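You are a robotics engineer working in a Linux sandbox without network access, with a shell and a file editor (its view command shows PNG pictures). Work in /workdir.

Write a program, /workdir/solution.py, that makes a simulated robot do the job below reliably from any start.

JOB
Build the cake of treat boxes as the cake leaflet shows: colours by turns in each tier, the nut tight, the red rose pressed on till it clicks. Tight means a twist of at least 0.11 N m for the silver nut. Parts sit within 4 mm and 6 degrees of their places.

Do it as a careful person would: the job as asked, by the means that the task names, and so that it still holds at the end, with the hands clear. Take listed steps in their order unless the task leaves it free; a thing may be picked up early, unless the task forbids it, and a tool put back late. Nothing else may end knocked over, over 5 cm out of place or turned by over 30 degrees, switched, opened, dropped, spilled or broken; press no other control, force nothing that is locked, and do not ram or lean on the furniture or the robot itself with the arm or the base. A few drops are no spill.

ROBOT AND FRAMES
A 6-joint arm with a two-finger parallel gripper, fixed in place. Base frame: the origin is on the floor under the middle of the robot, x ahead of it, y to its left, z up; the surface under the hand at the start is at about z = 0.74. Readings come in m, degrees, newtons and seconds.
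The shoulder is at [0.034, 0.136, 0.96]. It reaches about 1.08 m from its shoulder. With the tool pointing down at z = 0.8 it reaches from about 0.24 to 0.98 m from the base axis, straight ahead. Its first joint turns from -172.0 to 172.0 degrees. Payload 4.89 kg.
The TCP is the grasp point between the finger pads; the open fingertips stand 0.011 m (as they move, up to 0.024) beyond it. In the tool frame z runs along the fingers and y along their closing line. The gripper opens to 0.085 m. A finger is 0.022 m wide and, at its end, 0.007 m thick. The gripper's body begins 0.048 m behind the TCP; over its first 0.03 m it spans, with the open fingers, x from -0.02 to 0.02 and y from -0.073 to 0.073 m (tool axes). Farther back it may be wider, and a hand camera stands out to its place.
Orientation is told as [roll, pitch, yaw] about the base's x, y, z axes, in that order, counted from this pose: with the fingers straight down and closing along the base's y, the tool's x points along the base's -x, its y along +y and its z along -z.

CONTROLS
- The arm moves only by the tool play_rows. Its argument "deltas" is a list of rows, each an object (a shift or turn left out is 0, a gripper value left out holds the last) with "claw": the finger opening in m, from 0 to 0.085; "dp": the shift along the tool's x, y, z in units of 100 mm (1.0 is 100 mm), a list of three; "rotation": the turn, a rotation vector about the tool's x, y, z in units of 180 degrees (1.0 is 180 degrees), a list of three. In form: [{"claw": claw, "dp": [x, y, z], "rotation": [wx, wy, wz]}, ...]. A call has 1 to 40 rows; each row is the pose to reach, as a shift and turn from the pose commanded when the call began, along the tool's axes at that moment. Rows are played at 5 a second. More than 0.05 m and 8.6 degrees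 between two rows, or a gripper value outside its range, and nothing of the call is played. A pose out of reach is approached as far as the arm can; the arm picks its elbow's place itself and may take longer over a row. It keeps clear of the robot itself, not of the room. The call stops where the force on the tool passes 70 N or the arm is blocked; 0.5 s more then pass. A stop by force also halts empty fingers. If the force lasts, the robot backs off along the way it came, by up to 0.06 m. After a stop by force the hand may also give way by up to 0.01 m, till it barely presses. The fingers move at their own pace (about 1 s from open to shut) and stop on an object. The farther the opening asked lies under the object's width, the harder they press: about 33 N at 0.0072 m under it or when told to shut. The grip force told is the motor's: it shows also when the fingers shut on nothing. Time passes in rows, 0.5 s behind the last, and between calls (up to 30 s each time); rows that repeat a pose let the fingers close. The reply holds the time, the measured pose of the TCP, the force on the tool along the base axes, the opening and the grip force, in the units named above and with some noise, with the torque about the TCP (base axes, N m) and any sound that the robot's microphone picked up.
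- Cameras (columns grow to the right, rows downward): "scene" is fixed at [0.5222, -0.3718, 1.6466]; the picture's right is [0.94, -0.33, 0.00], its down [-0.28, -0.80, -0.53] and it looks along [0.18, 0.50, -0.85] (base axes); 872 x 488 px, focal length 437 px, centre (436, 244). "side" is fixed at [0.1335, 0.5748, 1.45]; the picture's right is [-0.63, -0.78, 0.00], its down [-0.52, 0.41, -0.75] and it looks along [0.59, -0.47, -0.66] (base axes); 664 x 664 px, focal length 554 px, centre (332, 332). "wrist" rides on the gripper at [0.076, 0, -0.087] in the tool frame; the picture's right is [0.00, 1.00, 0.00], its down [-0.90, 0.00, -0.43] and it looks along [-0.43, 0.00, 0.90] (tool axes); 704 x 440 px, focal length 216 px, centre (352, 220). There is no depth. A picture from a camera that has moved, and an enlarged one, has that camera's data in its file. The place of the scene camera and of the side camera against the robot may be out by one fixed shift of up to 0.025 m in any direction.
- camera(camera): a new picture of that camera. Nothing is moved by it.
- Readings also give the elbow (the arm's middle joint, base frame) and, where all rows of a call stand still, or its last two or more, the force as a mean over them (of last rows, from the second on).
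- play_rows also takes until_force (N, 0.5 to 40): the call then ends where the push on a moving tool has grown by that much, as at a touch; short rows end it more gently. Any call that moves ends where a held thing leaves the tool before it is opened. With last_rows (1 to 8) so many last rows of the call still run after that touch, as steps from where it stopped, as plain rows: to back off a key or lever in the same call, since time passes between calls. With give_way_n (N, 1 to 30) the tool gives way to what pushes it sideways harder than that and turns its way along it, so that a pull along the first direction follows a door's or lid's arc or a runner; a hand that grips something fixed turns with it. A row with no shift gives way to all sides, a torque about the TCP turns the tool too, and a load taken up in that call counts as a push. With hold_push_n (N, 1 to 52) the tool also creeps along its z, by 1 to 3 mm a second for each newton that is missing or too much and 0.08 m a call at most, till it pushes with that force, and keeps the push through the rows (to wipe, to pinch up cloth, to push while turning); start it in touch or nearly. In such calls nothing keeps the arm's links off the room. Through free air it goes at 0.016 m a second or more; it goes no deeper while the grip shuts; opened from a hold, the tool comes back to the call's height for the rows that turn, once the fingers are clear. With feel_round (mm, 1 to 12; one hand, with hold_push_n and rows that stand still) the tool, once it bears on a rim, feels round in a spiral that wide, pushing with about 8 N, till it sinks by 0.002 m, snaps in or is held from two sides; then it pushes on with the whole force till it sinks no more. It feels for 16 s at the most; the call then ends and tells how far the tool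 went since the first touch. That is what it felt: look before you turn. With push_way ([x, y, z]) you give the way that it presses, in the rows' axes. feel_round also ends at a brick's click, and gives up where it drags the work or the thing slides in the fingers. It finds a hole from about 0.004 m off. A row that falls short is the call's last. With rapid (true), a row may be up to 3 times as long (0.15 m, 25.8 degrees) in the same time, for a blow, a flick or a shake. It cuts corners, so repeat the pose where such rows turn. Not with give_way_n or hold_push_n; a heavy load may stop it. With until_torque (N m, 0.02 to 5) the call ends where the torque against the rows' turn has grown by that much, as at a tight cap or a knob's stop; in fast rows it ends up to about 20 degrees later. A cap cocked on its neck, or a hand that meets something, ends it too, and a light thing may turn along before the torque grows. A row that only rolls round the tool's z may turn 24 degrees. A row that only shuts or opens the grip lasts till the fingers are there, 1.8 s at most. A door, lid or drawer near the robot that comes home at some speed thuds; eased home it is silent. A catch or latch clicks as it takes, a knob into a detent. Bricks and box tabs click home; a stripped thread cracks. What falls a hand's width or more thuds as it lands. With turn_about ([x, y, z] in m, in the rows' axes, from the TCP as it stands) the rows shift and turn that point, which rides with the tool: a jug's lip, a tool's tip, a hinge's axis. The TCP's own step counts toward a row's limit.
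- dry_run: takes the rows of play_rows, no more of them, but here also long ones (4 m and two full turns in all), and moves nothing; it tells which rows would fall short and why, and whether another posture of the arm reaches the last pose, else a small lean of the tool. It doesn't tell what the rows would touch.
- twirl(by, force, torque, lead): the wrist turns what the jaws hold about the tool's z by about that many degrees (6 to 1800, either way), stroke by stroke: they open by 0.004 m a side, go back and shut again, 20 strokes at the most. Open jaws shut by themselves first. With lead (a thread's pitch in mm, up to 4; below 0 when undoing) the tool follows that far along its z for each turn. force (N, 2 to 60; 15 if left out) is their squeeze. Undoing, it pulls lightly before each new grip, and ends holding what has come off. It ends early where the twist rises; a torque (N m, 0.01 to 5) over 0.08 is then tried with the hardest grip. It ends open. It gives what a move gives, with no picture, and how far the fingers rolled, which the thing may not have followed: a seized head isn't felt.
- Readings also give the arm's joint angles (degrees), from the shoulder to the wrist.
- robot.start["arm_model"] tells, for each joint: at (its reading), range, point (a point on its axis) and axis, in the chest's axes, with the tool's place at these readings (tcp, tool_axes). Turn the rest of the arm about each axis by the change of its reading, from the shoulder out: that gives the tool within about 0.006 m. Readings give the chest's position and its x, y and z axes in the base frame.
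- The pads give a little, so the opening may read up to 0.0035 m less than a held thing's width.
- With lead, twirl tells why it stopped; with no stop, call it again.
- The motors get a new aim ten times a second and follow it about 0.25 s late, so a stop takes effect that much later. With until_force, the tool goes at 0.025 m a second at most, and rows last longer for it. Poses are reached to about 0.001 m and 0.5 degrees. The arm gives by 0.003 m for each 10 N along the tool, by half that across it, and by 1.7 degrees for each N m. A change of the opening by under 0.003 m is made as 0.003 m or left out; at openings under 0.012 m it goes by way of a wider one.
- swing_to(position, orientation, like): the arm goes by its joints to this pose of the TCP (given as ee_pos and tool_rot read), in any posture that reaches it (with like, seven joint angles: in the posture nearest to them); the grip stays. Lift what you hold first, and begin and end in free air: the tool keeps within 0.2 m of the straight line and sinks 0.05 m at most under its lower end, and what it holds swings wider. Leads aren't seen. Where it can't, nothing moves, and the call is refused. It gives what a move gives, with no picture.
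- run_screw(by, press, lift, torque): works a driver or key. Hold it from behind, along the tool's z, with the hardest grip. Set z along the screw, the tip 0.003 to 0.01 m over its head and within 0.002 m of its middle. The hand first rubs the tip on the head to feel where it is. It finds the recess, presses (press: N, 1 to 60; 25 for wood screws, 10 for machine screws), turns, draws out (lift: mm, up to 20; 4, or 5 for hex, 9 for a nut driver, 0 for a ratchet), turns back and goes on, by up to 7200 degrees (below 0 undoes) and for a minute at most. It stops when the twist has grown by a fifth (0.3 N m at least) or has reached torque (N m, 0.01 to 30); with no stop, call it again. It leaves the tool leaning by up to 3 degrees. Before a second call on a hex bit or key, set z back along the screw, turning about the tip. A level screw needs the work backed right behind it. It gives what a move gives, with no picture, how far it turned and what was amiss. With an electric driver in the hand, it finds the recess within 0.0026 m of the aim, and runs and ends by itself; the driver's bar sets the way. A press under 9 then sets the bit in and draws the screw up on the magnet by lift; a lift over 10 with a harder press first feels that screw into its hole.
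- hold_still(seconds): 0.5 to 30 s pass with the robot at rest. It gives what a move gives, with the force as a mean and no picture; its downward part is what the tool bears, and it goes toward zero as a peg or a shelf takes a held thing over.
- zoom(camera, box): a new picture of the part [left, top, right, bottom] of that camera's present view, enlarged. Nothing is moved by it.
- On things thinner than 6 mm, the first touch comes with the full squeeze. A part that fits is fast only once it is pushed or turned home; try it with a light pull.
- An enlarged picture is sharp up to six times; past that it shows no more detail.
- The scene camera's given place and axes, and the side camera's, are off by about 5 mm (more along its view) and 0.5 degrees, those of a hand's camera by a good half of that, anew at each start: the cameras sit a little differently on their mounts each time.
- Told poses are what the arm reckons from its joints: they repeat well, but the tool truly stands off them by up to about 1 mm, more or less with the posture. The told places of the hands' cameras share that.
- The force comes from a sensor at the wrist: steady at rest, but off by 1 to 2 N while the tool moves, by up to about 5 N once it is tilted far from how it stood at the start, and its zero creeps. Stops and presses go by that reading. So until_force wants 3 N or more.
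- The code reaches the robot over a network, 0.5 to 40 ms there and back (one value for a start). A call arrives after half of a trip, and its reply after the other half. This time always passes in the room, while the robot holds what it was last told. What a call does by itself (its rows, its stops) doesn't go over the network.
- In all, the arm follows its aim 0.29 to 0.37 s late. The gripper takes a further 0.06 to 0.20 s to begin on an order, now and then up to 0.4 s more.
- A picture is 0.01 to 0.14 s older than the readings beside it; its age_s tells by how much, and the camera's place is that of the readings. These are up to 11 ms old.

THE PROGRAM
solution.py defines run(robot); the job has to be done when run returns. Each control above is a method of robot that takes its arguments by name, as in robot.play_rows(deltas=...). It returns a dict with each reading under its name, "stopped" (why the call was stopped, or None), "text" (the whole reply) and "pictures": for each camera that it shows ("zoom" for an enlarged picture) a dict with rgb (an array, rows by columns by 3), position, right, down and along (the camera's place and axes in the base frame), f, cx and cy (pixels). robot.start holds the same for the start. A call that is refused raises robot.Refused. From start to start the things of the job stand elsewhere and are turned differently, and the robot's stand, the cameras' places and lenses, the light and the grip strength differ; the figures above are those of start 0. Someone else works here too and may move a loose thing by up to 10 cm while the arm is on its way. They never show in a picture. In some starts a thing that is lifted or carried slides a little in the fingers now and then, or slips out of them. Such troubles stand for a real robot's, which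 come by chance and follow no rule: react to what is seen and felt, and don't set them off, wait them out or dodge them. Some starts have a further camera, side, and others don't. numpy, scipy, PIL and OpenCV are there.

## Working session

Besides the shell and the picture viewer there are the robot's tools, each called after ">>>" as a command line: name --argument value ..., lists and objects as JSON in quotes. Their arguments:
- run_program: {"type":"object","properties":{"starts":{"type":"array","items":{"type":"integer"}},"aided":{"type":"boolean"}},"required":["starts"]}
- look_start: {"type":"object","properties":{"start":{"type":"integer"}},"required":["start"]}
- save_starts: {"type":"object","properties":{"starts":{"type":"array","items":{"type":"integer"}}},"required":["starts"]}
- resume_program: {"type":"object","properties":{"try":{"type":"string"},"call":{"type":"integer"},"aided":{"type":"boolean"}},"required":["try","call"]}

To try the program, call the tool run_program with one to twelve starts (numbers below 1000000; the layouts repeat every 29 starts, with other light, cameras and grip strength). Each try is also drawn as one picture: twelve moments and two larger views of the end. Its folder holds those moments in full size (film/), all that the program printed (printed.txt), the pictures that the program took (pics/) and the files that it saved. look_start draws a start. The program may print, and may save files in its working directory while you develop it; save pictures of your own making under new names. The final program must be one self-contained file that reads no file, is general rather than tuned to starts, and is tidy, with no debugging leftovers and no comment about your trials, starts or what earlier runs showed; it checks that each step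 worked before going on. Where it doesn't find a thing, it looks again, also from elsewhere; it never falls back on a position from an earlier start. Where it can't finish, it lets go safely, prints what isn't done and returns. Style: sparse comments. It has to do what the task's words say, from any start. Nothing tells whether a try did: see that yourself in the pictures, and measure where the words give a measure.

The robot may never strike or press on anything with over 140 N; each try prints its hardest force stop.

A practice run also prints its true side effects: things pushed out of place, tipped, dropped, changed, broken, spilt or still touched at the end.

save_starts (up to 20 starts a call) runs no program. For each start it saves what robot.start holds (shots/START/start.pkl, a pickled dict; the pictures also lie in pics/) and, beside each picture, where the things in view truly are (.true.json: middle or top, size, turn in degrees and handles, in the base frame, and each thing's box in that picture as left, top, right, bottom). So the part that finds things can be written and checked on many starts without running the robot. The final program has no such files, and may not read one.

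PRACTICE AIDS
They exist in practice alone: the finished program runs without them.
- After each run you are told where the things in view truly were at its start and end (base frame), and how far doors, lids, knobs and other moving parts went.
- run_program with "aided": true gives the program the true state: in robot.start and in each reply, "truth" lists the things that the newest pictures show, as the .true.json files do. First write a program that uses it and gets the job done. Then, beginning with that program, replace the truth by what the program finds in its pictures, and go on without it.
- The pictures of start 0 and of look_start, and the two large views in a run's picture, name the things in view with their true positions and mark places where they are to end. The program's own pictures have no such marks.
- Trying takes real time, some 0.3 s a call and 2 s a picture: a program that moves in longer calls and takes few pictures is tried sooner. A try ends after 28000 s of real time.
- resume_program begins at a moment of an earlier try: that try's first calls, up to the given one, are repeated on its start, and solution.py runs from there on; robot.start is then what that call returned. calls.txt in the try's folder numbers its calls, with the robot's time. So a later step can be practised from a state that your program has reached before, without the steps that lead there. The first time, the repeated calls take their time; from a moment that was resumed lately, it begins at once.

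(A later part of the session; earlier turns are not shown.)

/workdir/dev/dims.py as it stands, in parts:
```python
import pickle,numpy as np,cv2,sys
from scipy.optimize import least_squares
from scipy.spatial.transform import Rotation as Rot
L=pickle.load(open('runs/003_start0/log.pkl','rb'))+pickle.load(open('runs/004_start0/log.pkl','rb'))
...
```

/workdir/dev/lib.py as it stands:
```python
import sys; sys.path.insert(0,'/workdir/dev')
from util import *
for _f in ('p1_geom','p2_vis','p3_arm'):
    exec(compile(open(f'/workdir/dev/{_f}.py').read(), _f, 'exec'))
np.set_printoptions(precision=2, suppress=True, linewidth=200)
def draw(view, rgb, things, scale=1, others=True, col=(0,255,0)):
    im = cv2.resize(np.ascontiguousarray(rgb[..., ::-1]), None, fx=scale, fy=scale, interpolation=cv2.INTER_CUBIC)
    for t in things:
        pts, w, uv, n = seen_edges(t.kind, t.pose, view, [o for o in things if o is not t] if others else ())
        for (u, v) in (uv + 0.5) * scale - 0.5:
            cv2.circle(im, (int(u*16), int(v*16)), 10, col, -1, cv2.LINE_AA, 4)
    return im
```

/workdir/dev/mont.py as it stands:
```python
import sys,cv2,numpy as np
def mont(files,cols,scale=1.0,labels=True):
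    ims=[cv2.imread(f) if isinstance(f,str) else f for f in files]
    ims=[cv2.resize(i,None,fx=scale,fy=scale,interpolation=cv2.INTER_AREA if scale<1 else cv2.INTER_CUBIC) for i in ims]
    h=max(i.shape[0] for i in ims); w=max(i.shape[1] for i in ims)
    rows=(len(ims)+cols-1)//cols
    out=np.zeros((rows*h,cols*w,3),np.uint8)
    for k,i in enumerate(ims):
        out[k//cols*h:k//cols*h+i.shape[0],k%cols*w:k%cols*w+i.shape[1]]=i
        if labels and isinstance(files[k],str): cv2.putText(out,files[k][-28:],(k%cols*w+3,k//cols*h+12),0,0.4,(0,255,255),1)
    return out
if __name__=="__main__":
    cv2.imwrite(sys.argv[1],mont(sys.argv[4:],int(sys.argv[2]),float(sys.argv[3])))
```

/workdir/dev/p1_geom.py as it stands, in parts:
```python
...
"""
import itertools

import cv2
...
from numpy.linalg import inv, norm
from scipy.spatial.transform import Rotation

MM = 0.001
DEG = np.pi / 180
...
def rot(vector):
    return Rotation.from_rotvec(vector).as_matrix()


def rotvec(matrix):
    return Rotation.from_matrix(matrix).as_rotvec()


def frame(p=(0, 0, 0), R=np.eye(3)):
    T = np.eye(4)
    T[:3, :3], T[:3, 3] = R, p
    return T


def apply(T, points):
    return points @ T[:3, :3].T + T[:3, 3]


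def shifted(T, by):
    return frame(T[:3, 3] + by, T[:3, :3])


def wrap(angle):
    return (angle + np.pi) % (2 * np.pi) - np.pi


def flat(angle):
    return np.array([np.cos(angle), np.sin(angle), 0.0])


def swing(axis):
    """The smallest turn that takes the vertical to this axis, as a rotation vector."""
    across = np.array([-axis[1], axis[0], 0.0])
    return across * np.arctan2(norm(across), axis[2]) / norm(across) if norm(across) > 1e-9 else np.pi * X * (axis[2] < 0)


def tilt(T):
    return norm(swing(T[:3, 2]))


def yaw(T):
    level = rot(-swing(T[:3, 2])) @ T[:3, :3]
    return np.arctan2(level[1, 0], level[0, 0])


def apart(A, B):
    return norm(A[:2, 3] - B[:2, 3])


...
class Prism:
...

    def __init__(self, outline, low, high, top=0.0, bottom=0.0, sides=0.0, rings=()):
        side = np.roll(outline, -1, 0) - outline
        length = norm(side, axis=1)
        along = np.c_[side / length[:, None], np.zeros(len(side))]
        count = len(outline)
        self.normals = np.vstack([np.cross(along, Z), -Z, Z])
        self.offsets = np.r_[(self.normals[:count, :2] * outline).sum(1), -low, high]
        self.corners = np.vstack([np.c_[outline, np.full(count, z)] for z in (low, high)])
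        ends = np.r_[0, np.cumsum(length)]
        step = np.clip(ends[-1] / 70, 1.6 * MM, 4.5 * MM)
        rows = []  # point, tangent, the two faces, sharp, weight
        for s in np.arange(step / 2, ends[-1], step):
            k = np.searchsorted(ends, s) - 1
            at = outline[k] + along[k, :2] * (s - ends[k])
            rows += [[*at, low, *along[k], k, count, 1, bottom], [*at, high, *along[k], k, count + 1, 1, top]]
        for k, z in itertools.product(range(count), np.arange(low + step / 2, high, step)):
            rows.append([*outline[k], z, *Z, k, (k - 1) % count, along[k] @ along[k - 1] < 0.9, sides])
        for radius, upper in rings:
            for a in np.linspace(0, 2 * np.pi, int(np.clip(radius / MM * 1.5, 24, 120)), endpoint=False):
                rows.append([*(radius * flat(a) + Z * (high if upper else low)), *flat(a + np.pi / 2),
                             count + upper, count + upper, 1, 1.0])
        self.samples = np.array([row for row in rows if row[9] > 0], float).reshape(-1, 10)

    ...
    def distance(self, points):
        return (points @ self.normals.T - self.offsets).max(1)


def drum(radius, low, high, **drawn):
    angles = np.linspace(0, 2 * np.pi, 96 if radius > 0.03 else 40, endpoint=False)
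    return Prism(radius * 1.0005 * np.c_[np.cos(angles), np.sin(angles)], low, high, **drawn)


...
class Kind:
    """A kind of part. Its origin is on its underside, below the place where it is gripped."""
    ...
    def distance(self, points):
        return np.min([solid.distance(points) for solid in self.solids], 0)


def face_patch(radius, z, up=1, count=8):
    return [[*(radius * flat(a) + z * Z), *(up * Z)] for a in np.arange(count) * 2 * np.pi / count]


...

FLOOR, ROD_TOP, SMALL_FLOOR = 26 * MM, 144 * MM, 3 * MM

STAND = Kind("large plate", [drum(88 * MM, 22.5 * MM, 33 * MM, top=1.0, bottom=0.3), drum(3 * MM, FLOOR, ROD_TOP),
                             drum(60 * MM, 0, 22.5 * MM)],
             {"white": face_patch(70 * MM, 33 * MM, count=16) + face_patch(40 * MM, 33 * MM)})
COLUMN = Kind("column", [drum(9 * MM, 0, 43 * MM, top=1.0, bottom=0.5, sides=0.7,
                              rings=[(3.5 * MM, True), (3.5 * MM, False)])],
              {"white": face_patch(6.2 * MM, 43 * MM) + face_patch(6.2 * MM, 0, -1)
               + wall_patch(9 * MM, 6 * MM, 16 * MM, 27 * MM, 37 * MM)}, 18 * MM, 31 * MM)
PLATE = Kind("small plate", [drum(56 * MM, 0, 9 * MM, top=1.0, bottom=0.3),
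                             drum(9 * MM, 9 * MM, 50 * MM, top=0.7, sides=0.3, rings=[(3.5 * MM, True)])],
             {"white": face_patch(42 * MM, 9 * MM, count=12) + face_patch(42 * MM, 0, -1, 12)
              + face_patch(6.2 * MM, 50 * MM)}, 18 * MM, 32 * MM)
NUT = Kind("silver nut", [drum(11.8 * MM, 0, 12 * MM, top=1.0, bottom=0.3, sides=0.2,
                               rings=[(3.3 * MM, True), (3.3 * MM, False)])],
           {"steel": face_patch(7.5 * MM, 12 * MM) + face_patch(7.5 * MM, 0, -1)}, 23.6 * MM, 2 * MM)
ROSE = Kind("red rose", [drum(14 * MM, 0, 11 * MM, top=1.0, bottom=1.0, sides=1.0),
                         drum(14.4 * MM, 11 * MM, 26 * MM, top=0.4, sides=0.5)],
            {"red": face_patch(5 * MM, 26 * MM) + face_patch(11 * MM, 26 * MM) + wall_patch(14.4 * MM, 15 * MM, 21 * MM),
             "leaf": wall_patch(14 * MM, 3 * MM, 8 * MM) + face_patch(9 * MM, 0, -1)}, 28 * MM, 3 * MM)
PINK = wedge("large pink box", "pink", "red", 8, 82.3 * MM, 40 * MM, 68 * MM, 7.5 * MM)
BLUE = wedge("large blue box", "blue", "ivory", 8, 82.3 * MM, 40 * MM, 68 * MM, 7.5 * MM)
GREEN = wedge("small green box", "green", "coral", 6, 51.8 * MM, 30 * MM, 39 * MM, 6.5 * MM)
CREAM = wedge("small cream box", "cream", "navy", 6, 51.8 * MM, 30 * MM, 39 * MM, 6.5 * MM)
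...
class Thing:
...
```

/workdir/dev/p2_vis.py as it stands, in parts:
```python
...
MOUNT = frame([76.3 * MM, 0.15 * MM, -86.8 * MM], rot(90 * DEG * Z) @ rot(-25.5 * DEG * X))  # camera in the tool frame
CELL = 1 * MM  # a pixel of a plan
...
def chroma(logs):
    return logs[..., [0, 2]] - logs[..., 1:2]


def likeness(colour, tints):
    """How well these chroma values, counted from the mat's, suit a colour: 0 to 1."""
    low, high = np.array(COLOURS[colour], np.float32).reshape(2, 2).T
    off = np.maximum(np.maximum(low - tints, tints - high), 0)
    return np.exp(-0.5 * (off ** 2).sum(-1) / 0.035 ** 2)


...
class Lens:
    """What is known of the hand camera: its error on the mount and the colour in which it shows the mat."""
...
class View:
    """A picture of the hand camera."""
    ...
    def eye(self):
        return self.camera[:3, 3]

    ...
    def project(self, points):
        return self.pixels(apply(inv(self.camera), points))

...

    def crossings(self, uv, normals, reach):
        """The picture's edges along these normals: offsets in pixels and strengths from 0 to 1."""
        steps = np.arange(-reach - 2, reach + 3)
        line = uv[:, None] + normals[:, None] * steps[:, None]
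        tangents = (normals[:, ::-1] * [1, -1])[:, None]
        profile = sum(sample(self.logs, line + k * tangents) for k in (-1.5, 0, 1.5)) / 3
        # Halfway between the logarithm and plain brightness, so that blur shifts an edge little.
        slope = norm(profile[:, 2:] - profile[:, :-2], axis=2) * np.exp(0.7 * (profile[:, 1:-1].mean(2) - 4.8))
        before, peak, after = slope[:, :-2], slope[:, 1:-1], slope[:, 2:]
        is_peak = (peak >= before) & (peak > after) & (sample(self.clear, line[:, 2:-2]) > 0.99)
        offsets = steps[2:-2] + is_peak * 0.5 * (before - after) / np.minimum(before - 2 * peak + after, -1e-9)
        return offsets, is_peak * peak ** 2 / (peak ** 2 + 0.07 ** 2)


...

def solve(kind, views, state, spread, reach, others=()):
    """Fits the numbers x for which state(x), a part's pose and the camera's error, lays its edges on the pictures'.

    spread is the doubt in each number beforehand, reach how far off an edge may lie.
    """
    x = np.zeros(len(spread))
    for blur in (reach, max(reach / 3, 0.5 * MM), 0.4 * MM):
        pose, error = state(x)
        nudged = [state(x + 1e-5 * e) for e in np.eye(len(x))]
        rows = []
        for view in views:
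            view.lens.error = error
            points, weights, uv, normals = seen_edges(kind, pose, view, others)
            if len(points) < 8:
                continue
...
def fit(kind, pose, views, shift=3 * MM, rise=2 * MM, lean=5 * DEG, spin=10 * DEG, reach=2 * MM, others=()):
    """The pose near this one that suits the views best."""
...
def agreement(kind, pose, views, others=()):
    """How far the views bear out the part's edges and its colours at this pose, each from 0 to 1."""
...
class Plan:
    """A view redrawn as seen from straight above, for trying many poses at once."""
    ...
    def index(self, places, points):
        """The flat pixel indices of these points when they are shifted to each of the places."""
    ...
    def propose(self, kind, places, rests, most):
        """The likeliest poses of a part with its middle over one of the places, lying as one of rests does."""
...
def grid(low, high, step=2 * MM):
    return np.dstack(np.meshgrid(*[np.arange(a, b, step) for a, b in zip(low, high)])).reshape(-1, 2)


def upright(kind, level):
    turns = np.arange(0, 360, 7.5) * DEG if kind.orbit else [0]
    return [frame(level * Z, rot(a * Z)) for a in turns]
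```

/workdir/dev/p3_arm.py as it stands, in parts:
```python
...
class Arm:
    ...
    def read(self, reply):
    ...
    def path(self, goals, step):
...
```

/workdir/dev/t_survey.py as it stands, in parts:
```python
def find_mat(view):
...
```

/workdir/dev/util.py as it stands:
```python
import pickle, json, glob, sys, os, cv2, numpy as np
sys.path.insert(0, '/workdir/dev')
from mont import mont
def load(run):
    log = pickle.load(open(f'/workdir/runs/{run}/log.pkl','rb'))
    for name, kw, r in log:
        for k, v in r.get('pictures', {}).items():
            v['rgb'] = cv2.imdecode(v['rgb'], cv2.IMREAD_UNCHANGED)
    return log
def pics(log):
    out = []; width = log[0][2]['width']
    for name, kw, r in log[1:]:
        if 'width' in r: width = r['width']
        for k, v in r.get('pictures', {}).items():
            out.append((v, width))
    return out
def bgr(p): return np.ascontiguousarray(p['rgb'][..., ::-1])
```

View /workdir/pics/m.png

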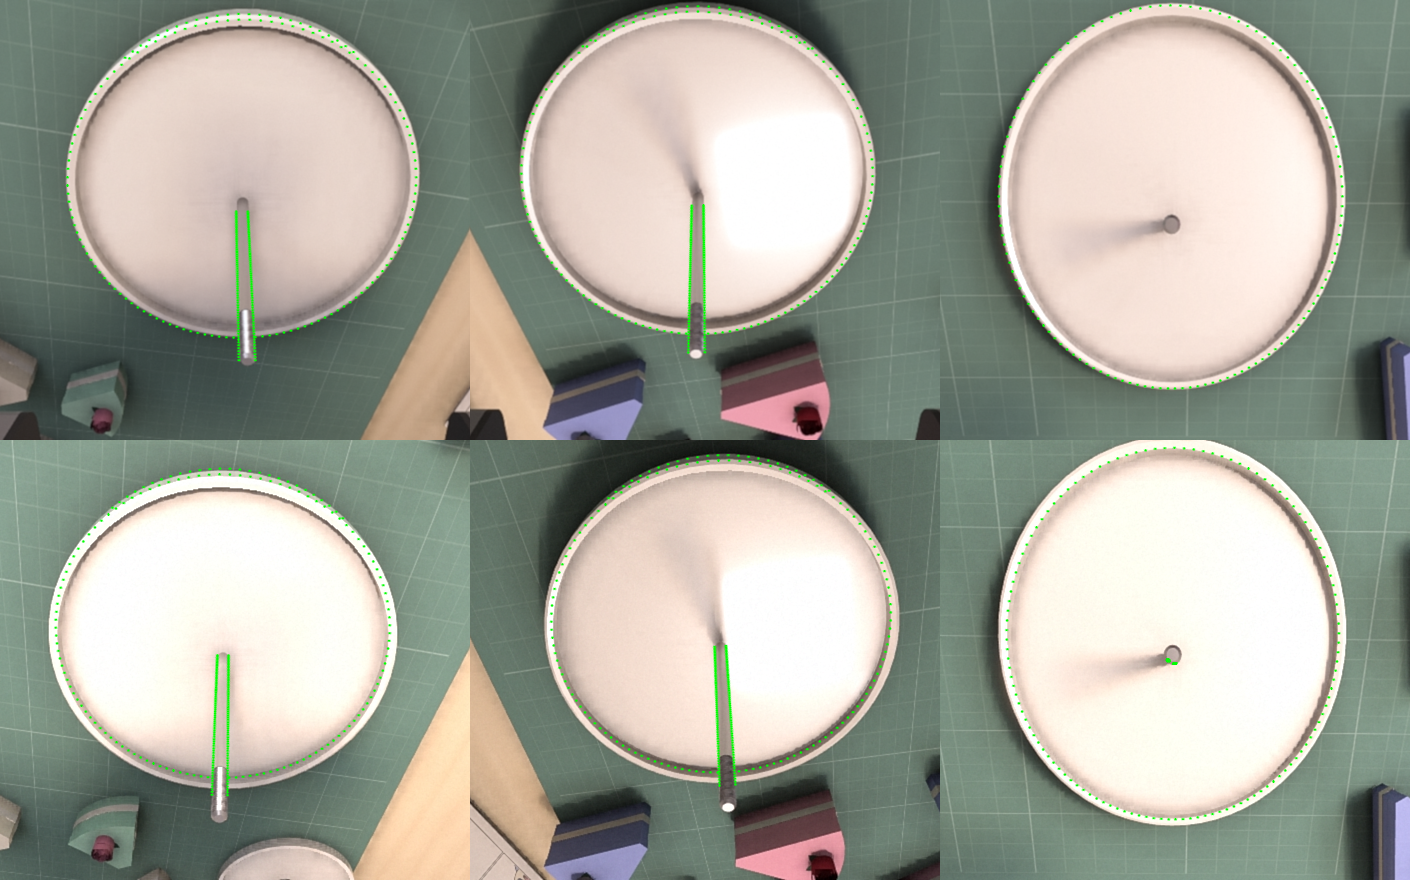

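```bash
cd /workdir && cat > /tmp/cal.py <<'EOF'
exec(open('/workdir/dev/lib.py').read())
import time
def mk(ro, ri):
    return Kind("large plate", [drum(ro * MM, 22.5 * MM, 33 * MM, top=1.0, bottom=0.5, rings=[(ri*MM, True)]), drum(3 * MM, FLOOR, ROD_TOP-1.1*MM, sides=2.0),
                             drum(60 * MM, 0, 22.5 * MM)],
             {"white": face_patch(70 * MM, 33 * MM, count=16) + face_patch(40 * MM, 33 * MM)})
STAND = mk(88, 84.5)
ims=[]
for s in (2,6,7,11,13,14,15,17):
    log = load(f'005_start{s}'); P = pics(log)
    lens = Lens(); V = [View(p, w, lens) for p, w in P]
    c = np.array([float(a) for a in open(f'/workdir/runs/005_start{s}/out.txt').read().split('\n')[2].split(']')[0][1:].split()])
    c[2]=0.75
    out=[]
    for dz in (-6,0,6):
        def state(x):
            return frame(c + x[:3]+dz*MM*Z), MOUNT @ frame(x[3:6], rot(x[6:])) @ inv(MOUNT)
        pose = solve(STAND, V[1:7], state, np.array([5*MM,5*MM,10*MM]+[3*MM]*3+[0.3*DEG]*3), 4*MM)
        out.append((agreement(STAND,pose,V[1:7])[0], pose, lens.error))
    sc,pose,lens.error=max(out,key=lambda o:o[0])
    e = inv(MOUNT) @ lens.error @ MOUNT
    res=[]
    for v in V[1:7]:
        q = fit(STAND, pose, [v], rise=0.001*MM, lean=1e-6, reach=1*MM); res.append((q-pose)[:2,3]/MM)
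    # ring radii
    rr=[]
    for r in (88,84.5):
        for v in V[4:7]:
            a=np.linspace(0,2*np.pi,200); p=np.array([r*MM*flat(t)+33*MM*Z for t in a]); q=np.array([(r+1)*MM*flat(t)+33*MM*Z for t in a])
            uv=v.project(apply(pose,p)); d=v.project(apply(pose,q))-uv; L=norm(d,axis=1); o,st=v.crossings(uv,d/L[:,None],3)
            k=st.argmax(1); ok=st.max(1)>0.3
            rr.append(r+np.median((o[np.arange(200),k]/L)[ok]))
    print(s, np.array([o[0] for o in out]), pose[:3,3]/MM, MOUNT[:3,:3]@e[:3,3]/MM, rotvec(e[:3,:3])/DEG, 'res', np.abs(res).max(0), np.array(rr))
EOF
python3 /tmp/cal.py
```

```text
2 [0.79 0.8  0.8 ] [646.01  30.65 749.46] [-0.02  2.61 -1.27] [-0.37  0.01  0.18] res [0.13 0.4 ] [88.29 88.21 88.28 83.98 83.89 83.93]
6 [0.82 0.82 0.82] [847.42  79.64 748.49] [-1.68 -0.5  -1.89] [-0.   -0.16  0.04] res [0.2  0.62] [88.11 88.21 88.15 83.97 84.06 84.  ]
7 [0.81 0.83 0.83] [697.81  29.24 750.05] [ 2.53 -1.81 -1.73] [ 0.12 -0.09 -0.24] res [0.12 0.41] [88.2  88.17 88.29 84.13 84.04 84.09]
11 [0.74 0.76 0.76] [797.35  80.73 749.83] [-3.25 -0.94  2.4 ] [-0.02 -0.05 -0.01] res [0.29 0.79] [88.34 88.44 88.26 84.08 84.17 84.  ]
13 [0.86 0.86 0.86] [796.02  31.21 749.4 ] [-1.48  2.69  1.1 ] [ 0.15 -0.12  0.12] res [0.21 0.64] [88.16 88.34 88.21 84.08 84.26 84.12]
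14 [0.85 0.85 0.85] [796.13  80.19 749.6 ] [1.75 2.7  0.63] [-0.05  0.16  0.3 ] res [0.13 0.42] [88.16 88.22 88.24 84.08 84.11 84.07]
15 [0.86 0.86 0.86] [697.35 -20.8  749.1 ] [-2.64  0.17  0.03] [ 0.15 -0.43  0.15] res [0.19 0.46] [88.21 88.17 88.25 84.16 84.1  84.05]
17 [0.62 0.8  0.71] [696.39 131.   750.07] [ 3.06 -2.08  4.12] [ 0.47  0.05 -0.35] res [0.33 1.13] [88.48 88.5  88.5  84.22 84.3  84.26]
```

```bash
cd /workdir && sed -i 's/mk(88, 84.5)/mk(88.05, 83.95)/; s/for r in (88,84.5)/for r in (88,84)/' /tmp/cal.py && python3 /tmp/cal.py
```

```text
2 [0.86 0.88 0.88] [646.    30.77 749.05] [ 0.13  2.56 -0.37] [-0.39  0.03  0.18] res [0.23 0.23] [88.09 88.08 88.09 83.86 83.79 83.79]
6 [0.89 0.89 0.89] [847.42  79.69 748.25] [-1.56 -0.45 -1.15] [-0.02 -0.16  0.04] res [0.16 0.33] [87.99 88.08 88.02 83.85 83.92 83.89]
7 [0.89 0.89 0.89] [697.82  29.27 749.68] [ 2.53 -1.82 -0.75] [ 0.11 -0.08 -0.24] res [0.07 0.13] [88.03 88.   88.09 83.96 83.88 83.95]
11 [0.8  0.85 0.85] [797.36  80.82 749.02] [-3.23 -0.93  3.78] [-0.03 -0.05 -0.01] res [0.44 0.59] [88.12 88.27 88.11 83.89 84.01 83.83]
13 [0.73 0.91 0.91] [796.02  31.21 748.94] [-1.31  2.69  2.2 ] [ 0.11 -0.12  0.11] res [0.16 0.32] [88.   88.13 88.05 83.92 84.06 83.95]
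14 [0.91 0.91 0.91] [796.14  80.19 749.11] [1.9  2.73 1.71] [-0.08  0.15  0.29] res [0.19 0.12] [88.01 88.06 88.06 83.93 83.95 83.92]
15 [0.91 0.91 0.91] [697.35 -20.82 748.75] [-2.63  0.19  0.89] [ 0.14 -0.44  0.15] res [0.07 0.19] [88.06 88.03 88.1  84.01 83.96 83.92]
17 [0.59 0.68 0.77] [697.52 132.15 755.85] [ 2.57 -0.42 -0.41] [ 0.36 -0.03 -0.41] res [0.07 0.23] [88.11 87.7  88.15 83.93 84.41 83.9 ]
```

```bash
cd /workdir && python3 - <<'EOF'
import re
p=open('dev/p1_geom.py').read()
old=p[p.index('STAND = Kind("large plate"'):p.index('COLUMN = Kind(')]
new='''STAND = Kind("large plate", [drum(88.05 * MM, 22.5 * MM, RIM, top=1.0, bottom=0.3, rings=[(83.95 * MM, True)]),
                             drum(3 * MM, FLOOR, ROD_TOP, sides=2.0), drum(60 * MM, 0, 22.5 * MM)],
             {"white": face_patch(70 * MM, RIM, count=16) + face_patch(40 * MM, RIM)})
'''
p=p.replace(old,new).replace('FLOOR, ROD_TOP, SMALL_FLOOR = 26 * MM, 144 * MM, 3 * MM','FLOOR, RIM, ROD_TOP, SMALL_FLOOR = 26 * MM, 32 * MM, 144 * MM, 3 * MM')
p=p.replace('drum(56 * MM, 0, 9 * MM, top=1.0, bottom=0.3),','drum(56 * MM, 0, 9 * MM, top=1.0, bottom=0.3, rings=[(53.5 * MM, True)]),')
p=p.replace('from scipy.spatial.transform import Rotation','from scipy.optimize import least_squares\nfrom scipy.spatial.transform import Rotation')
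open('dev/p1_geom.py','w').write(p)
p=open('dev/p2_vis.py').read()
p=p.replace('def solve(kind, views, state, spread, reach, others=()):','def solve(kind, views, state, spread, reach, others=(), x=0.0):').replace('    x = np.zeros(len(spread))\n','    x = x + np.zeros(len(spread))\n')
p+='''

def calibrate(stand, views):
    """Finds the camera's error on its mount, and the large plate's pose, from views of the plate from several sides."""
    centre, lens = stand.pose[:3, 3], views[0].lens
    spread = np.array([5 * MM] * 6 + [0.3 * DEG] * 3)
    seen = []
    for view in views:
        plan = Plan(view, centre[:2] - 0.11, centre[:2] + 0.11, centre[2] + RIM)
        for found in plan.propose(STAND, grid(centre[:2] - 0.016, centre[:2] + 0.016, CELL), upright(STAND, centre[2]), 1):
            seen.append((view, view.project(found.pose[:3, 3] + RIM * Z)))

    def state(x):
        return frame(centre + x[:3]), MOUNT @ frame(x[3:6], rot(x[6:])) @ inv(MOUNT)

    def misses(scaled):
        pose, lens.error = state(scaled * spread)
        return np.concatenate([view.project(pose[:3, 3] + RIM * Z) - uv for view, uv in seen] + [scaled])

    x = least_squares(misses, np.zeros(9), loss="soft_l1").x * spread
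    return solve(STAND, views, state, spread, 1.2 * MM, x=x)
'''
open('dev/p2_vis.py','w').write(p)
EOF
cat > /tmp/cal.py <<'EOF'
exec(open('/workdir/dev/lib.py').read())
exec(open('/workdir/dev/t_survey.py').read())
import time
for s in (2,6,7,11,13,14,15,17):
    log = load(f'005_start{s}'); P = pics(log)
    lens = Lens(); V = [View(p, w, lens) for p, w in P]
    find_mat(V[0])
    c = np.array([float(a) for a in open(f'/workdir/runs/005_start{s}/out.txt').read().split('\n')[2].split(']')[0][1:].split()])
    c[2]=0.75
    for idx in ([1,2,3,4,5,6],[1,2,3,4,5]):
        t=time.time(); lens.error=np.eye(4)
        pose=calibrate(Thing(STAND,frame(c)), [V[i] for i in idx])
        t=time.time()-t
        e = inv(MOUNT) @ lens.error @ MOUNT
        res=[]
        for v in V[1:7]:
            q = fit(STAND, pose, [v], rise=0.001*MM, lean=1e-6, reach=1*MM); res.append((q-pose)[:2,3]/MM)
        print(s, np.array(agreement(STAND,pose,V[1:7])), pose[:3,3]/MM, MOUNT[:3,:3]@e[:3,3]/MM, rotvec(e[:3,:3])/DEG, 'res', np.abs(res).max(0), '%.2f'%t)
EOF
python3 /tmp/cal.py
```

```text
2 [0.87 1.02] [646.    30.76 750.02] [ 0.1   2.59 -0.36] [-0.39  0.02  0.17] res [0.24 0.21] 0.13
2 [0.88 1.02] [646.    30.82 750.06] [ 0.04  2.5  -0.38] [-0.38  0.04  0.17] res [0.24 0.26] 0.10
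6 [0.88 1.02] [847.43  79.68 749.45] [-1.77 -0.46 -1.4 ] [ 0.01 -0.16  0.04] res [0.16 0.31] 0.13
6 [0.86 1.02] [847.43  79.83 749.57] [-1.83 -0.64 -1.51] [ 0.01 -0.13  0.03] res [0.14 0.34] 0.11
7 [0.88 1.02] [697.81  29.26 750.53] [ 2.75 -1.8  -0.58] [ 0.08 -0.09 -0.25] res [0.08 0.14] 0.13
7 [0.88 1.02] [697.81  29.23 750.17] [ 2.97 -1.77 -0.21] [ 0.05 -0.09 -0.24] res [0.15 0.15] 0.11
11 [0.8  1.02] [797.35  80.25 753.28] [-3.2  -0.77  0.46] [-0.05 -0.12 -0.03] res [0.35 0.43] 0.13
11 [0.79 1.02] [797.36  80.07 752.69] [-2.82 -0.67  1.23] [-0.1  -0.15 -0.02] res [0.38 0.52] 0.11
13 [0.91 1.02] [796.02  31.21 749.74] [-1.24  2.7   2.41] [ 0.1  -0.12  0.11] res [0.16 0.32] 0.13
13 [0.91 1.02] [796.02  31.15 749.58] [-1.1   2.76  2.63] [ 0.08 -0.13  0.12] res [0.16 0.26] 0.11
14 [0.9  1.02] [796.13  80.19 749.88] [2.01 2.72 1.95] [-0.09  0.15  0.29] res [0.18 0.08] 0.13
14 [0.9  1.02] [796.13  80.16 750.01] [1.95 2.74 1.85] [-0.09  0.15  0.29] res [0.16 0.1 ] 0.11
15 [0.91 1.02] [697.36 -20.83 749.67] [-2.63  0.2   0.97] [ 0.14 -0.44  0.15] res [0.09 0.25] 0.13
15 [0.9  1.02] [697.35 -20.9  749.97] [-2.79  0.3   0.67] [ 0.16 -0.46  0.15] res [0.12 0.27] 0.11
17 [0.54 1.02] [698.11 128.84 751.43] [ 7.07 -4.93 -2.09] [-0.2   0.16  0.17] res [1.5  1.59] 0.13
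17 [0.59 1.02] [697.65 129.53 755.13] [ 3.91 -3.78 -5.25] [ 0.12  0.09 -0.33] res [0.71 2.31] 0.11
```

```bash
cd /workdir && python3 - <<'EOF'
p=open('dev/p2_vis.py').read()
p=p[:p.index('def calibrate(')]
p=p.replace('def solve(kind, views, state, spread, reach, others=(), x=0.0):','def solve(kind, views, state, spread, reach, others=()):').replace('    x = x + np.zeros(len(spread))\n','    x = np.zeros(len(spread))\n')
p=p.replace('''    def crossings(self''','''    def masked(self):
        """The same view, showing only where the mat is."""
        other = copy.copy(self)
        other.logs = np.dstack([4.8 - likeness("mat", cv2.GaussianBlur(chroma(self.logs), (0, 0), 1) - self.lens.mat)] * 3)
        return other

    def crossings(self''')
p+='''def calibrate(pose, views):
    """Finds the camera's error on its mount, and the large plate's pose, from views of the plate from several sides."""
    spread = np.array([5 * MM] * 6 + [0.3 * DEG] * 3)
    for kind, seen, reach in ((OUTLINE, [view.masked() for view in views], 8 * MM), (STAND, views, 1 * MM)):
        camera = views[0].lens.error @ MOUNT
        pose = solve(kind, seen, lambda x: (shifted(pose, x[:3]), camera @ frame(x[3:6], rot(x[6:])) @ inv(MOUNT)),
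                     spread, reach)
    return pose
'''
open('dev/p2_vis.py','w').write(p)
p=open('dev/p1_geom.py').read()
p=p.replace('from scipy.optimize import least_squares\n','').replace('import itertools\n','import copy\nimport itertools\n')
p=p.replace('COLUMN = Kind(','OUTLINE = Kind("large plate", [drum(88.2 * MM, 22.5 * MM, RIM, top=1.0, bottom=1.0, creases=False)], {})\nCOLUMN = Kind(')
p=p.replace('sides=0.0, rings=()):','sides=0.0, rings=(), creases=True):').replace("k, count, 1, bottom], [*at, high, *along[k], k, count + 1, 1, top]]","k, count, creases, bottom],\n                     [*at, high, *along[k], k, count + 1, creases, top]]")
open('dev/p1_geom.py','w').write(p)
EOF
sed -i 's/calibrate(Thing(STAND,frame(c)), /calibrate(frame(c), /' /tmp/cal.py; python3 /tmp/cal.py
```

```text
2 [0.86 1.02] [646.    30.79 749.81] [ 0.4   2.54 -0.08] [-0.44  0.03  0.18] res [0.18 0.22] 0.14
2 [0.88 1.02] [646.01  30.82 750.2 ] [ 0.03  2.5  -0.52] [-0.38  0.04  0.18] res [0.22 0.26] 0.10
6 [0.88 1.02] [847.44  79.68 749.73] [-1.99 -0.45 -1.73] [ 0.04 -0.16  0.04] res [0.16 0.28] 0.11
6 [0.86 1.02] [847.44  79.82 750.38] [-2.47 -0.63 -2.49] [ 0.1  -0.13  0.02] res [0.16 0.32] 0.09
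7 [0.88 1.02] [697.81  29.25 750.5 ] [ 2.77 -1.78 -0.54] [ 0.07 -0.09 -0.25] res [0.08 0.12] 0.11
7 [0.88 1.02] [697.82  29.21 750.8 ] [ 2.41 -1.76 -0.99] [ 0.14 -0.1  -0.25] res [0.1  0.11] 0.09
11 [0.85 1.02] [797.35  80.81 749.39] [-2.91 -0.91  4.5 ] [-0.08 -0.05 -0.01] res [0.42 0.59] 0.11
11 [0.85 1.02] [797.35  80.78 750.35] [-3.68 -0.89  3.44] [ 0.03 -0.05 -0.01] res [0.45 0.55] 0.09
13 [0.91 1.02] [796.02  31.21 749.57] [-1.16  2.72  2.61] [ 0.09 -0.13  0.11] res [0.15 0.32] 0.11
13 [0.91 1.02] [796.01  31.15 749.47] [-1.09  2.77  2.75] [ 0.08 -0.14  0.12] res [0.17 0.25] 0.10
14 [0.91 1.02] [796.12  80.2  749.47] [2.39 2.7  2.45] [-0.15  0.15  0.3 ] res [0.14 0.1 ] 0.11
14 [0.9  1.02] [796.13  80.17 750.1 ] [1.88 2.72 1.74] [-0.08  0.15  0.3 ] res [0.16 0.11] 0.09
15 [0.91 1.02] [697.35 -20.82 749.61] [-2.65  0.23  1.03] [ 0.15 -0.45  0.15] res [0.1  0.22] 0.11
15 [0.87 1.02] [697.36 -20.93 750.71] [-3.53  0.35 -0.27] [ 0.27 -0.47  0.15] res [0.32 0.22] 0.09
17 [0.89 1.02] [696.4  131.02 749.58] [ 3.54 -1.8   6.82] [ 0.39 -0.01 -0.4 ] res [0.08 0.32] 0.11
17 [0.88 1.02] [696.41 131.01 750.43] [ 2.75 -1.78  5.73] [ 0.51 -0.01 -0.4 ] res [0.05 0.3 ] 0.09
```

```bash
cd /workdir && python3 - <<'EOF'
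p=open('dev/p2_vis.py').read()
p=p.replace('''def calibrate(pose''','''def lying(kind, level):
    """The poses of a part that lies on its side."""
    if kind.orbit:
        sides = [rot(swing(-normal)).T for normal in kind.solids[0].normals[[0, -4]]]
    else:
        sides = [rot(90 * DEG * Y)] * (kind in (COLUMN, ROSE))
    poses = [frame(R=rot(a * DEG * Z) @ side) for side in sides for a in np.arange(0, 180 if kind is COLUMN else 360, 7.5)]
    return [shifted(pose, (level - apply(pose, kind.corners)[:, 2].min()) * Z) for pose in poses]


def overlap(thing, others):
    """Whether the part would fill room that one of the others takes up."""
    inner = apply(thing.pose, thing.kind.middle + 0.55 * (thing.kind.corners[::5] - thing.kind.middle))
    return any(other.distance(inner).min() < 0 for other in others if apart(other.pose, thing.pose) < 0.16)


def search(kind, plans, places, level, known, most):
    """The parts of this kind that the plans show over these places, the surest first."""
    views = [plan.view for plan in plans]
    candidates = []
    for plan, rests in itertools.product(plans, (upright(kind, level), lying(kind, level))):
        for thing in plan.propose(kind, places, rests, 2 * most + 4) if rests else []:
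            if overlap(thing, known):
                continue
            others = [other for other in known if apart(other.pose, thing.pose) < 0.2]
            for lean, rise in ((0.01 * DEG, 0.3 * MM), (12 * DEG, 5 * MM)):
                pose = fit(kind, thing.pose, views, rise=rise, lean=lean, reach=1.5 * MM if lean < DEG else 4 * MM, others=others)
                candidates.append(Thing(kind, pose, np.prod(agreement(kind, pose, views, others)) - 0.2 * lean))
    found = []
    for thing in sorted(candidates, key=lambda thing: -thing.score):
        if not overlap(thing, known + found):
            found.append(thing)
    return found


def calibrate(pose''')
open('dev/p2_vis.py','w').write(p)
EOF
cat > /tmp/sv.py <<'EOF'
exec(open('/workdir/dev/lib.py').read())
exec(open('/workdir/dev/t_survey.py').read())
import time
NAMES={'cake column':COLUMN,'small cake plate':PLATE,'large blue wedge box':BLUE,'large pink wedge box':PINK,'small green wedge box':GREEN,'small cream wedge box':CREAM}
ims=[]
for s in map(int,sys.argv[1:]):
    log = load(f'005_start{s}'); P = pics(log)
    lens = Lens(); V = [View(p, w, lens) for p, w in P]
    low,high=find_mat(V[0])
    c = np.array([float(a) for a in open(f'/workdir/runs/005_start{s}/out.txt').read().split('\n')[2].split(']')[0][1:].split()])
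    c[2]=0.75
    pose=calibrate(frame(c), V[1:7]); level=pose[2,3]
    truth=json.load(open(f'/workdir/shots/{s}/pics/000_scene.true.json'))['things']
    t=time.time()
    low=np.array([pose[0,3]-0.21,low[1]])
    lo,hi=low-[0.1,0.03],high+[0.06,0.03]
    plans=[Plan(v,np.maximum(lo,[-9,v.eye[1]-0.22]),np.minimum(hi,[9,v.eye[1]+0.22]),level+0.03) for v in V[1:4]]
    known=[Thing(STAND,pose)]
    print('start',s,'plans %.1f'%(time.time()-t))
    for kind in (PLATE,PINK,BLUE,CREAM,GREEN,ROSE,COLUMN,NUT):
        t=time.time()
        f=search(kind,plans,grid(lo,hi),level,known,kind.count)
        known+=f[:kind.count]
        line=''
        for th in f[:kind.count]:
            T=[x for x in truth if NAMES.get(x['name']) is kind]
            line+=' | %.2f t%.0f z%.0f'%(th.score,tilt(th.pose)/DEG,(th.pose[2,3]-level)/MM)
            if T:
                ref=apply(th.pose,np.array([0,0,kind.height-7.5*MM])) if kind.orbit else th.middle
                d=[norm(np.array(x['handles'][0] if kind.orbit else x['centre'])[:2]-ref[:2]) for x in T]; x=T[int(np.argmin(d))]
                line+=' e%.0f'%(min(d)/MM)+(' y%.0f'%(wrap(yaw(th.pose)-x['yaw']*DEG)/DEG) if kind.orbit else '')+(' T%d'%x['tilt'] if x['tilt']>2 else '')
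        print('  %-16s'%kind.name,line,' rest',np.array([x.score for x in f[kind.count:kind.count+2]]),'%.1fs'%(time.time()-t))
    ims+=[draw(V[2],P[2][0]['rgb'],known)]
cv2.imwrite('/workdir/pics/m.png', mont(ims,2,1.0))
EOF
python3 /tmp/sv.py 13 15 17 7
```

```text
start 13 plans 0.2
  small plate       | 0.85 t0 z-0 e2  rest [0.16 0.12] 0.1s
  large pink box    | 0.97 t0 z-0 e1 y-0 | 0.91 t0 z-0 e1 y0 | 0.84 t0 z-0 e2 y-0 | 0.82 t0 z-0 e1 y-0  rest [] 1.2s
  large blue box    | 0.94 t0 z-0 e1 y-0 | 0.88 t0 z-0 e1 y0 | 0.84 t1 z-1 e1 y0 | 0.83 t0 z-0 e1 y0  rest [0.12] 2.1s
  small cream box   | 0.93 t0 z-0 e2 y0 | 0.91 t0 z0 e1 y0 | 0.88 t0 z0 e1 y0  rest [0.21 0.2 ] 5.5s
  small green box   | 0.84 t0 z0 e1 y1 | 0.82 t0 z0 e1 y1 | 0.35 t7 z2 e545 y113  rest [0.32 0.29] 7.8s
  red rose          | 0.65 t87 z4  rest [] 0.1s
  column            | 0.67 t95 z11 e313 T91  rest [0.58 0.56] 0.9s
  silver nut        | 0.91 t0 z-0  rest [0.63 0.34] 0.2s
start 15 plans 0.1
  small plate       | 0.84 t0 z-0 e1  rest [0.15] 0.1s
  large pink box    | 0.93 t0 z-0 e2 y0 | 0.93 t0 z-0 e1 y0 | 0.89 t0 z-0 e2 y-0 | 0.85 t0 z-0 e1 y-0  rest [] 1.2s
  large blue box    | 0.95 t0 z-0 e1 y-0 | 0.94 t0 z-0 e1 y-0 | 0.89 t0 z-0 e2 y-0 | 0.83 t0 z-0 e1 y0  rest [0.07 0.04] 2.1s
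  small cream box   | 0.91 t0 z-0 e1 y0 | 0.86 t0 z0 e0 y1 | 0.77 t0 z-0 e1 y-1  rest [0.29 0.28] 5.1s
  small green box   | 0.91 t0 z0 e1 y1 | 0.84 t0 z-0 e1 y0 | 0.56 t0 z-0 e535 y-42  rest [0.42 0.4 ] 6.6s
  red rose          | 0.46 t0 z-0  rest [] 0.2s
  column            | 0.90 t0 z-0 e1  rest [0.82 0.44] 0.8s
  silver nut        | 0.89 t0 z-1  rest [0.33] 0.1s
start 17 plans 0.1
  small plate       | 0.80 t0 z-0 e1  rest [0.15 0.09] 0.2s
  large pink box    | 0.97 t0 z-0 e1 y-0 | 0.90 t0 z-0 e1 y-0 | 0.89 t0 z-0 e1 y0 | 0.82 t0 z-0 e1 y0  rest [] 1.2s
  large blue box    | 0.91 t0 z-0 e1 y0 | 0.89 t0 z-0 e0 y-0 | 0.85 t0 z-0 e2 y0 | 0.82 t0 z-0 e1 y1  rest [] 1.9s
  small cream box   | 0.85 t0 z-0 e1 y0 | 0.80 t0 z-0 e1 y0 | 0.69 t0 z-0 e1 y-1  rest [0.22 0.09] 5.4s
  small green box   | 0.83 t0 z-0 e1 y1 | 0.72 t0 z0 e1 y1 | 0.35 t0 z-0 e523 y-144  rest [0.32 0.24] 6.9s
  red rose          | 0.40 t3 z-0  rest [] 0.1s
  column            | 0.76 t0 z-0 e1  rest [0.58 0.54] 0.9s
  silver nut        | 0.86 t0 z-0  rest [0.58 0.25] 0.1s
start 7 plans 0.1
  small plate       | 0.82 t0 z-0 e1  rest [0.12] 0.1s
  large pink box    | 0.92 t0 z-0 e2 y0 | 0.88 t2 z-1 e1 y0 | 0.85 t0 z-0 e2 y0 | 0.84 t0 z-0 e1 y-0  rest [] 1.1s
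  large blue box    | 0.90 t0 z-0 e1 y-0 | 0.90 t0 z-0 e2 y0 | 0.84 t0 z-0 e1 y-0 | 0.69 t0 z-0 e2 y0  rest [] 1.7s
  small cream box   | 0.86 t0 z-0 e1 y0 | 0.85 t0 z-0 e1 y-1 | 0.78 t0 z-0 e1 y0  rest [0.26 0.25] 4.9s
  small green box   | 0.88 t0 z-0 e1 y-0 | 0.85 t0 z-0 e2 y-1 | 0.83 t0 z-0 e1 y-0  rest [0.43 0.37] 7.0s
  red rose          | 0.21 t3 z1  rest [] 0.1s
  column            | 0.70 t87 z10 e184  rest [0.67 0.56] 0.8s
  silver nut        | 0.91 t0 z-0  rest [0.63 0.53] 0.2s
```

```bash
cd /workdir && ls runs/005_start13/film runs/003_start0/film; python3 - <<'EOF'
import sys; sys.path.insert(0,'/workdir/dev')
from util import *
f=sorted(glob.glob('/workdir/runs/005_start13/film/*'))
ims=[cv2.imread(x) for x in f]; print([i.shape for i in ims][:3])
cv2.imwrite('/workdir/pics/m.png', mont([ims[i] for i in (5,7,9,11)],2,0.8))
EOF
```

```text
runs/003_start0/film:
00_0s.png
01_13s.png
02_24s.png
03_31s.png
04_42s.png
05_54s.png
06_67s.png
07_77s.png
08_90s.png
09_97s.png
10_110s.png
11_118s.png

runs/005_start13/film:
00_0s.png
01_0s.png
02_6s.png
03_6s.png
04_14s.png
05_14s.png
06_19s.png
07_19s.png
08_24s.png
09_24s.png
10_24s.png
11_24s.png
[(400, 640, 3), (400, 640, 3), (400, 640, 3)]
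```

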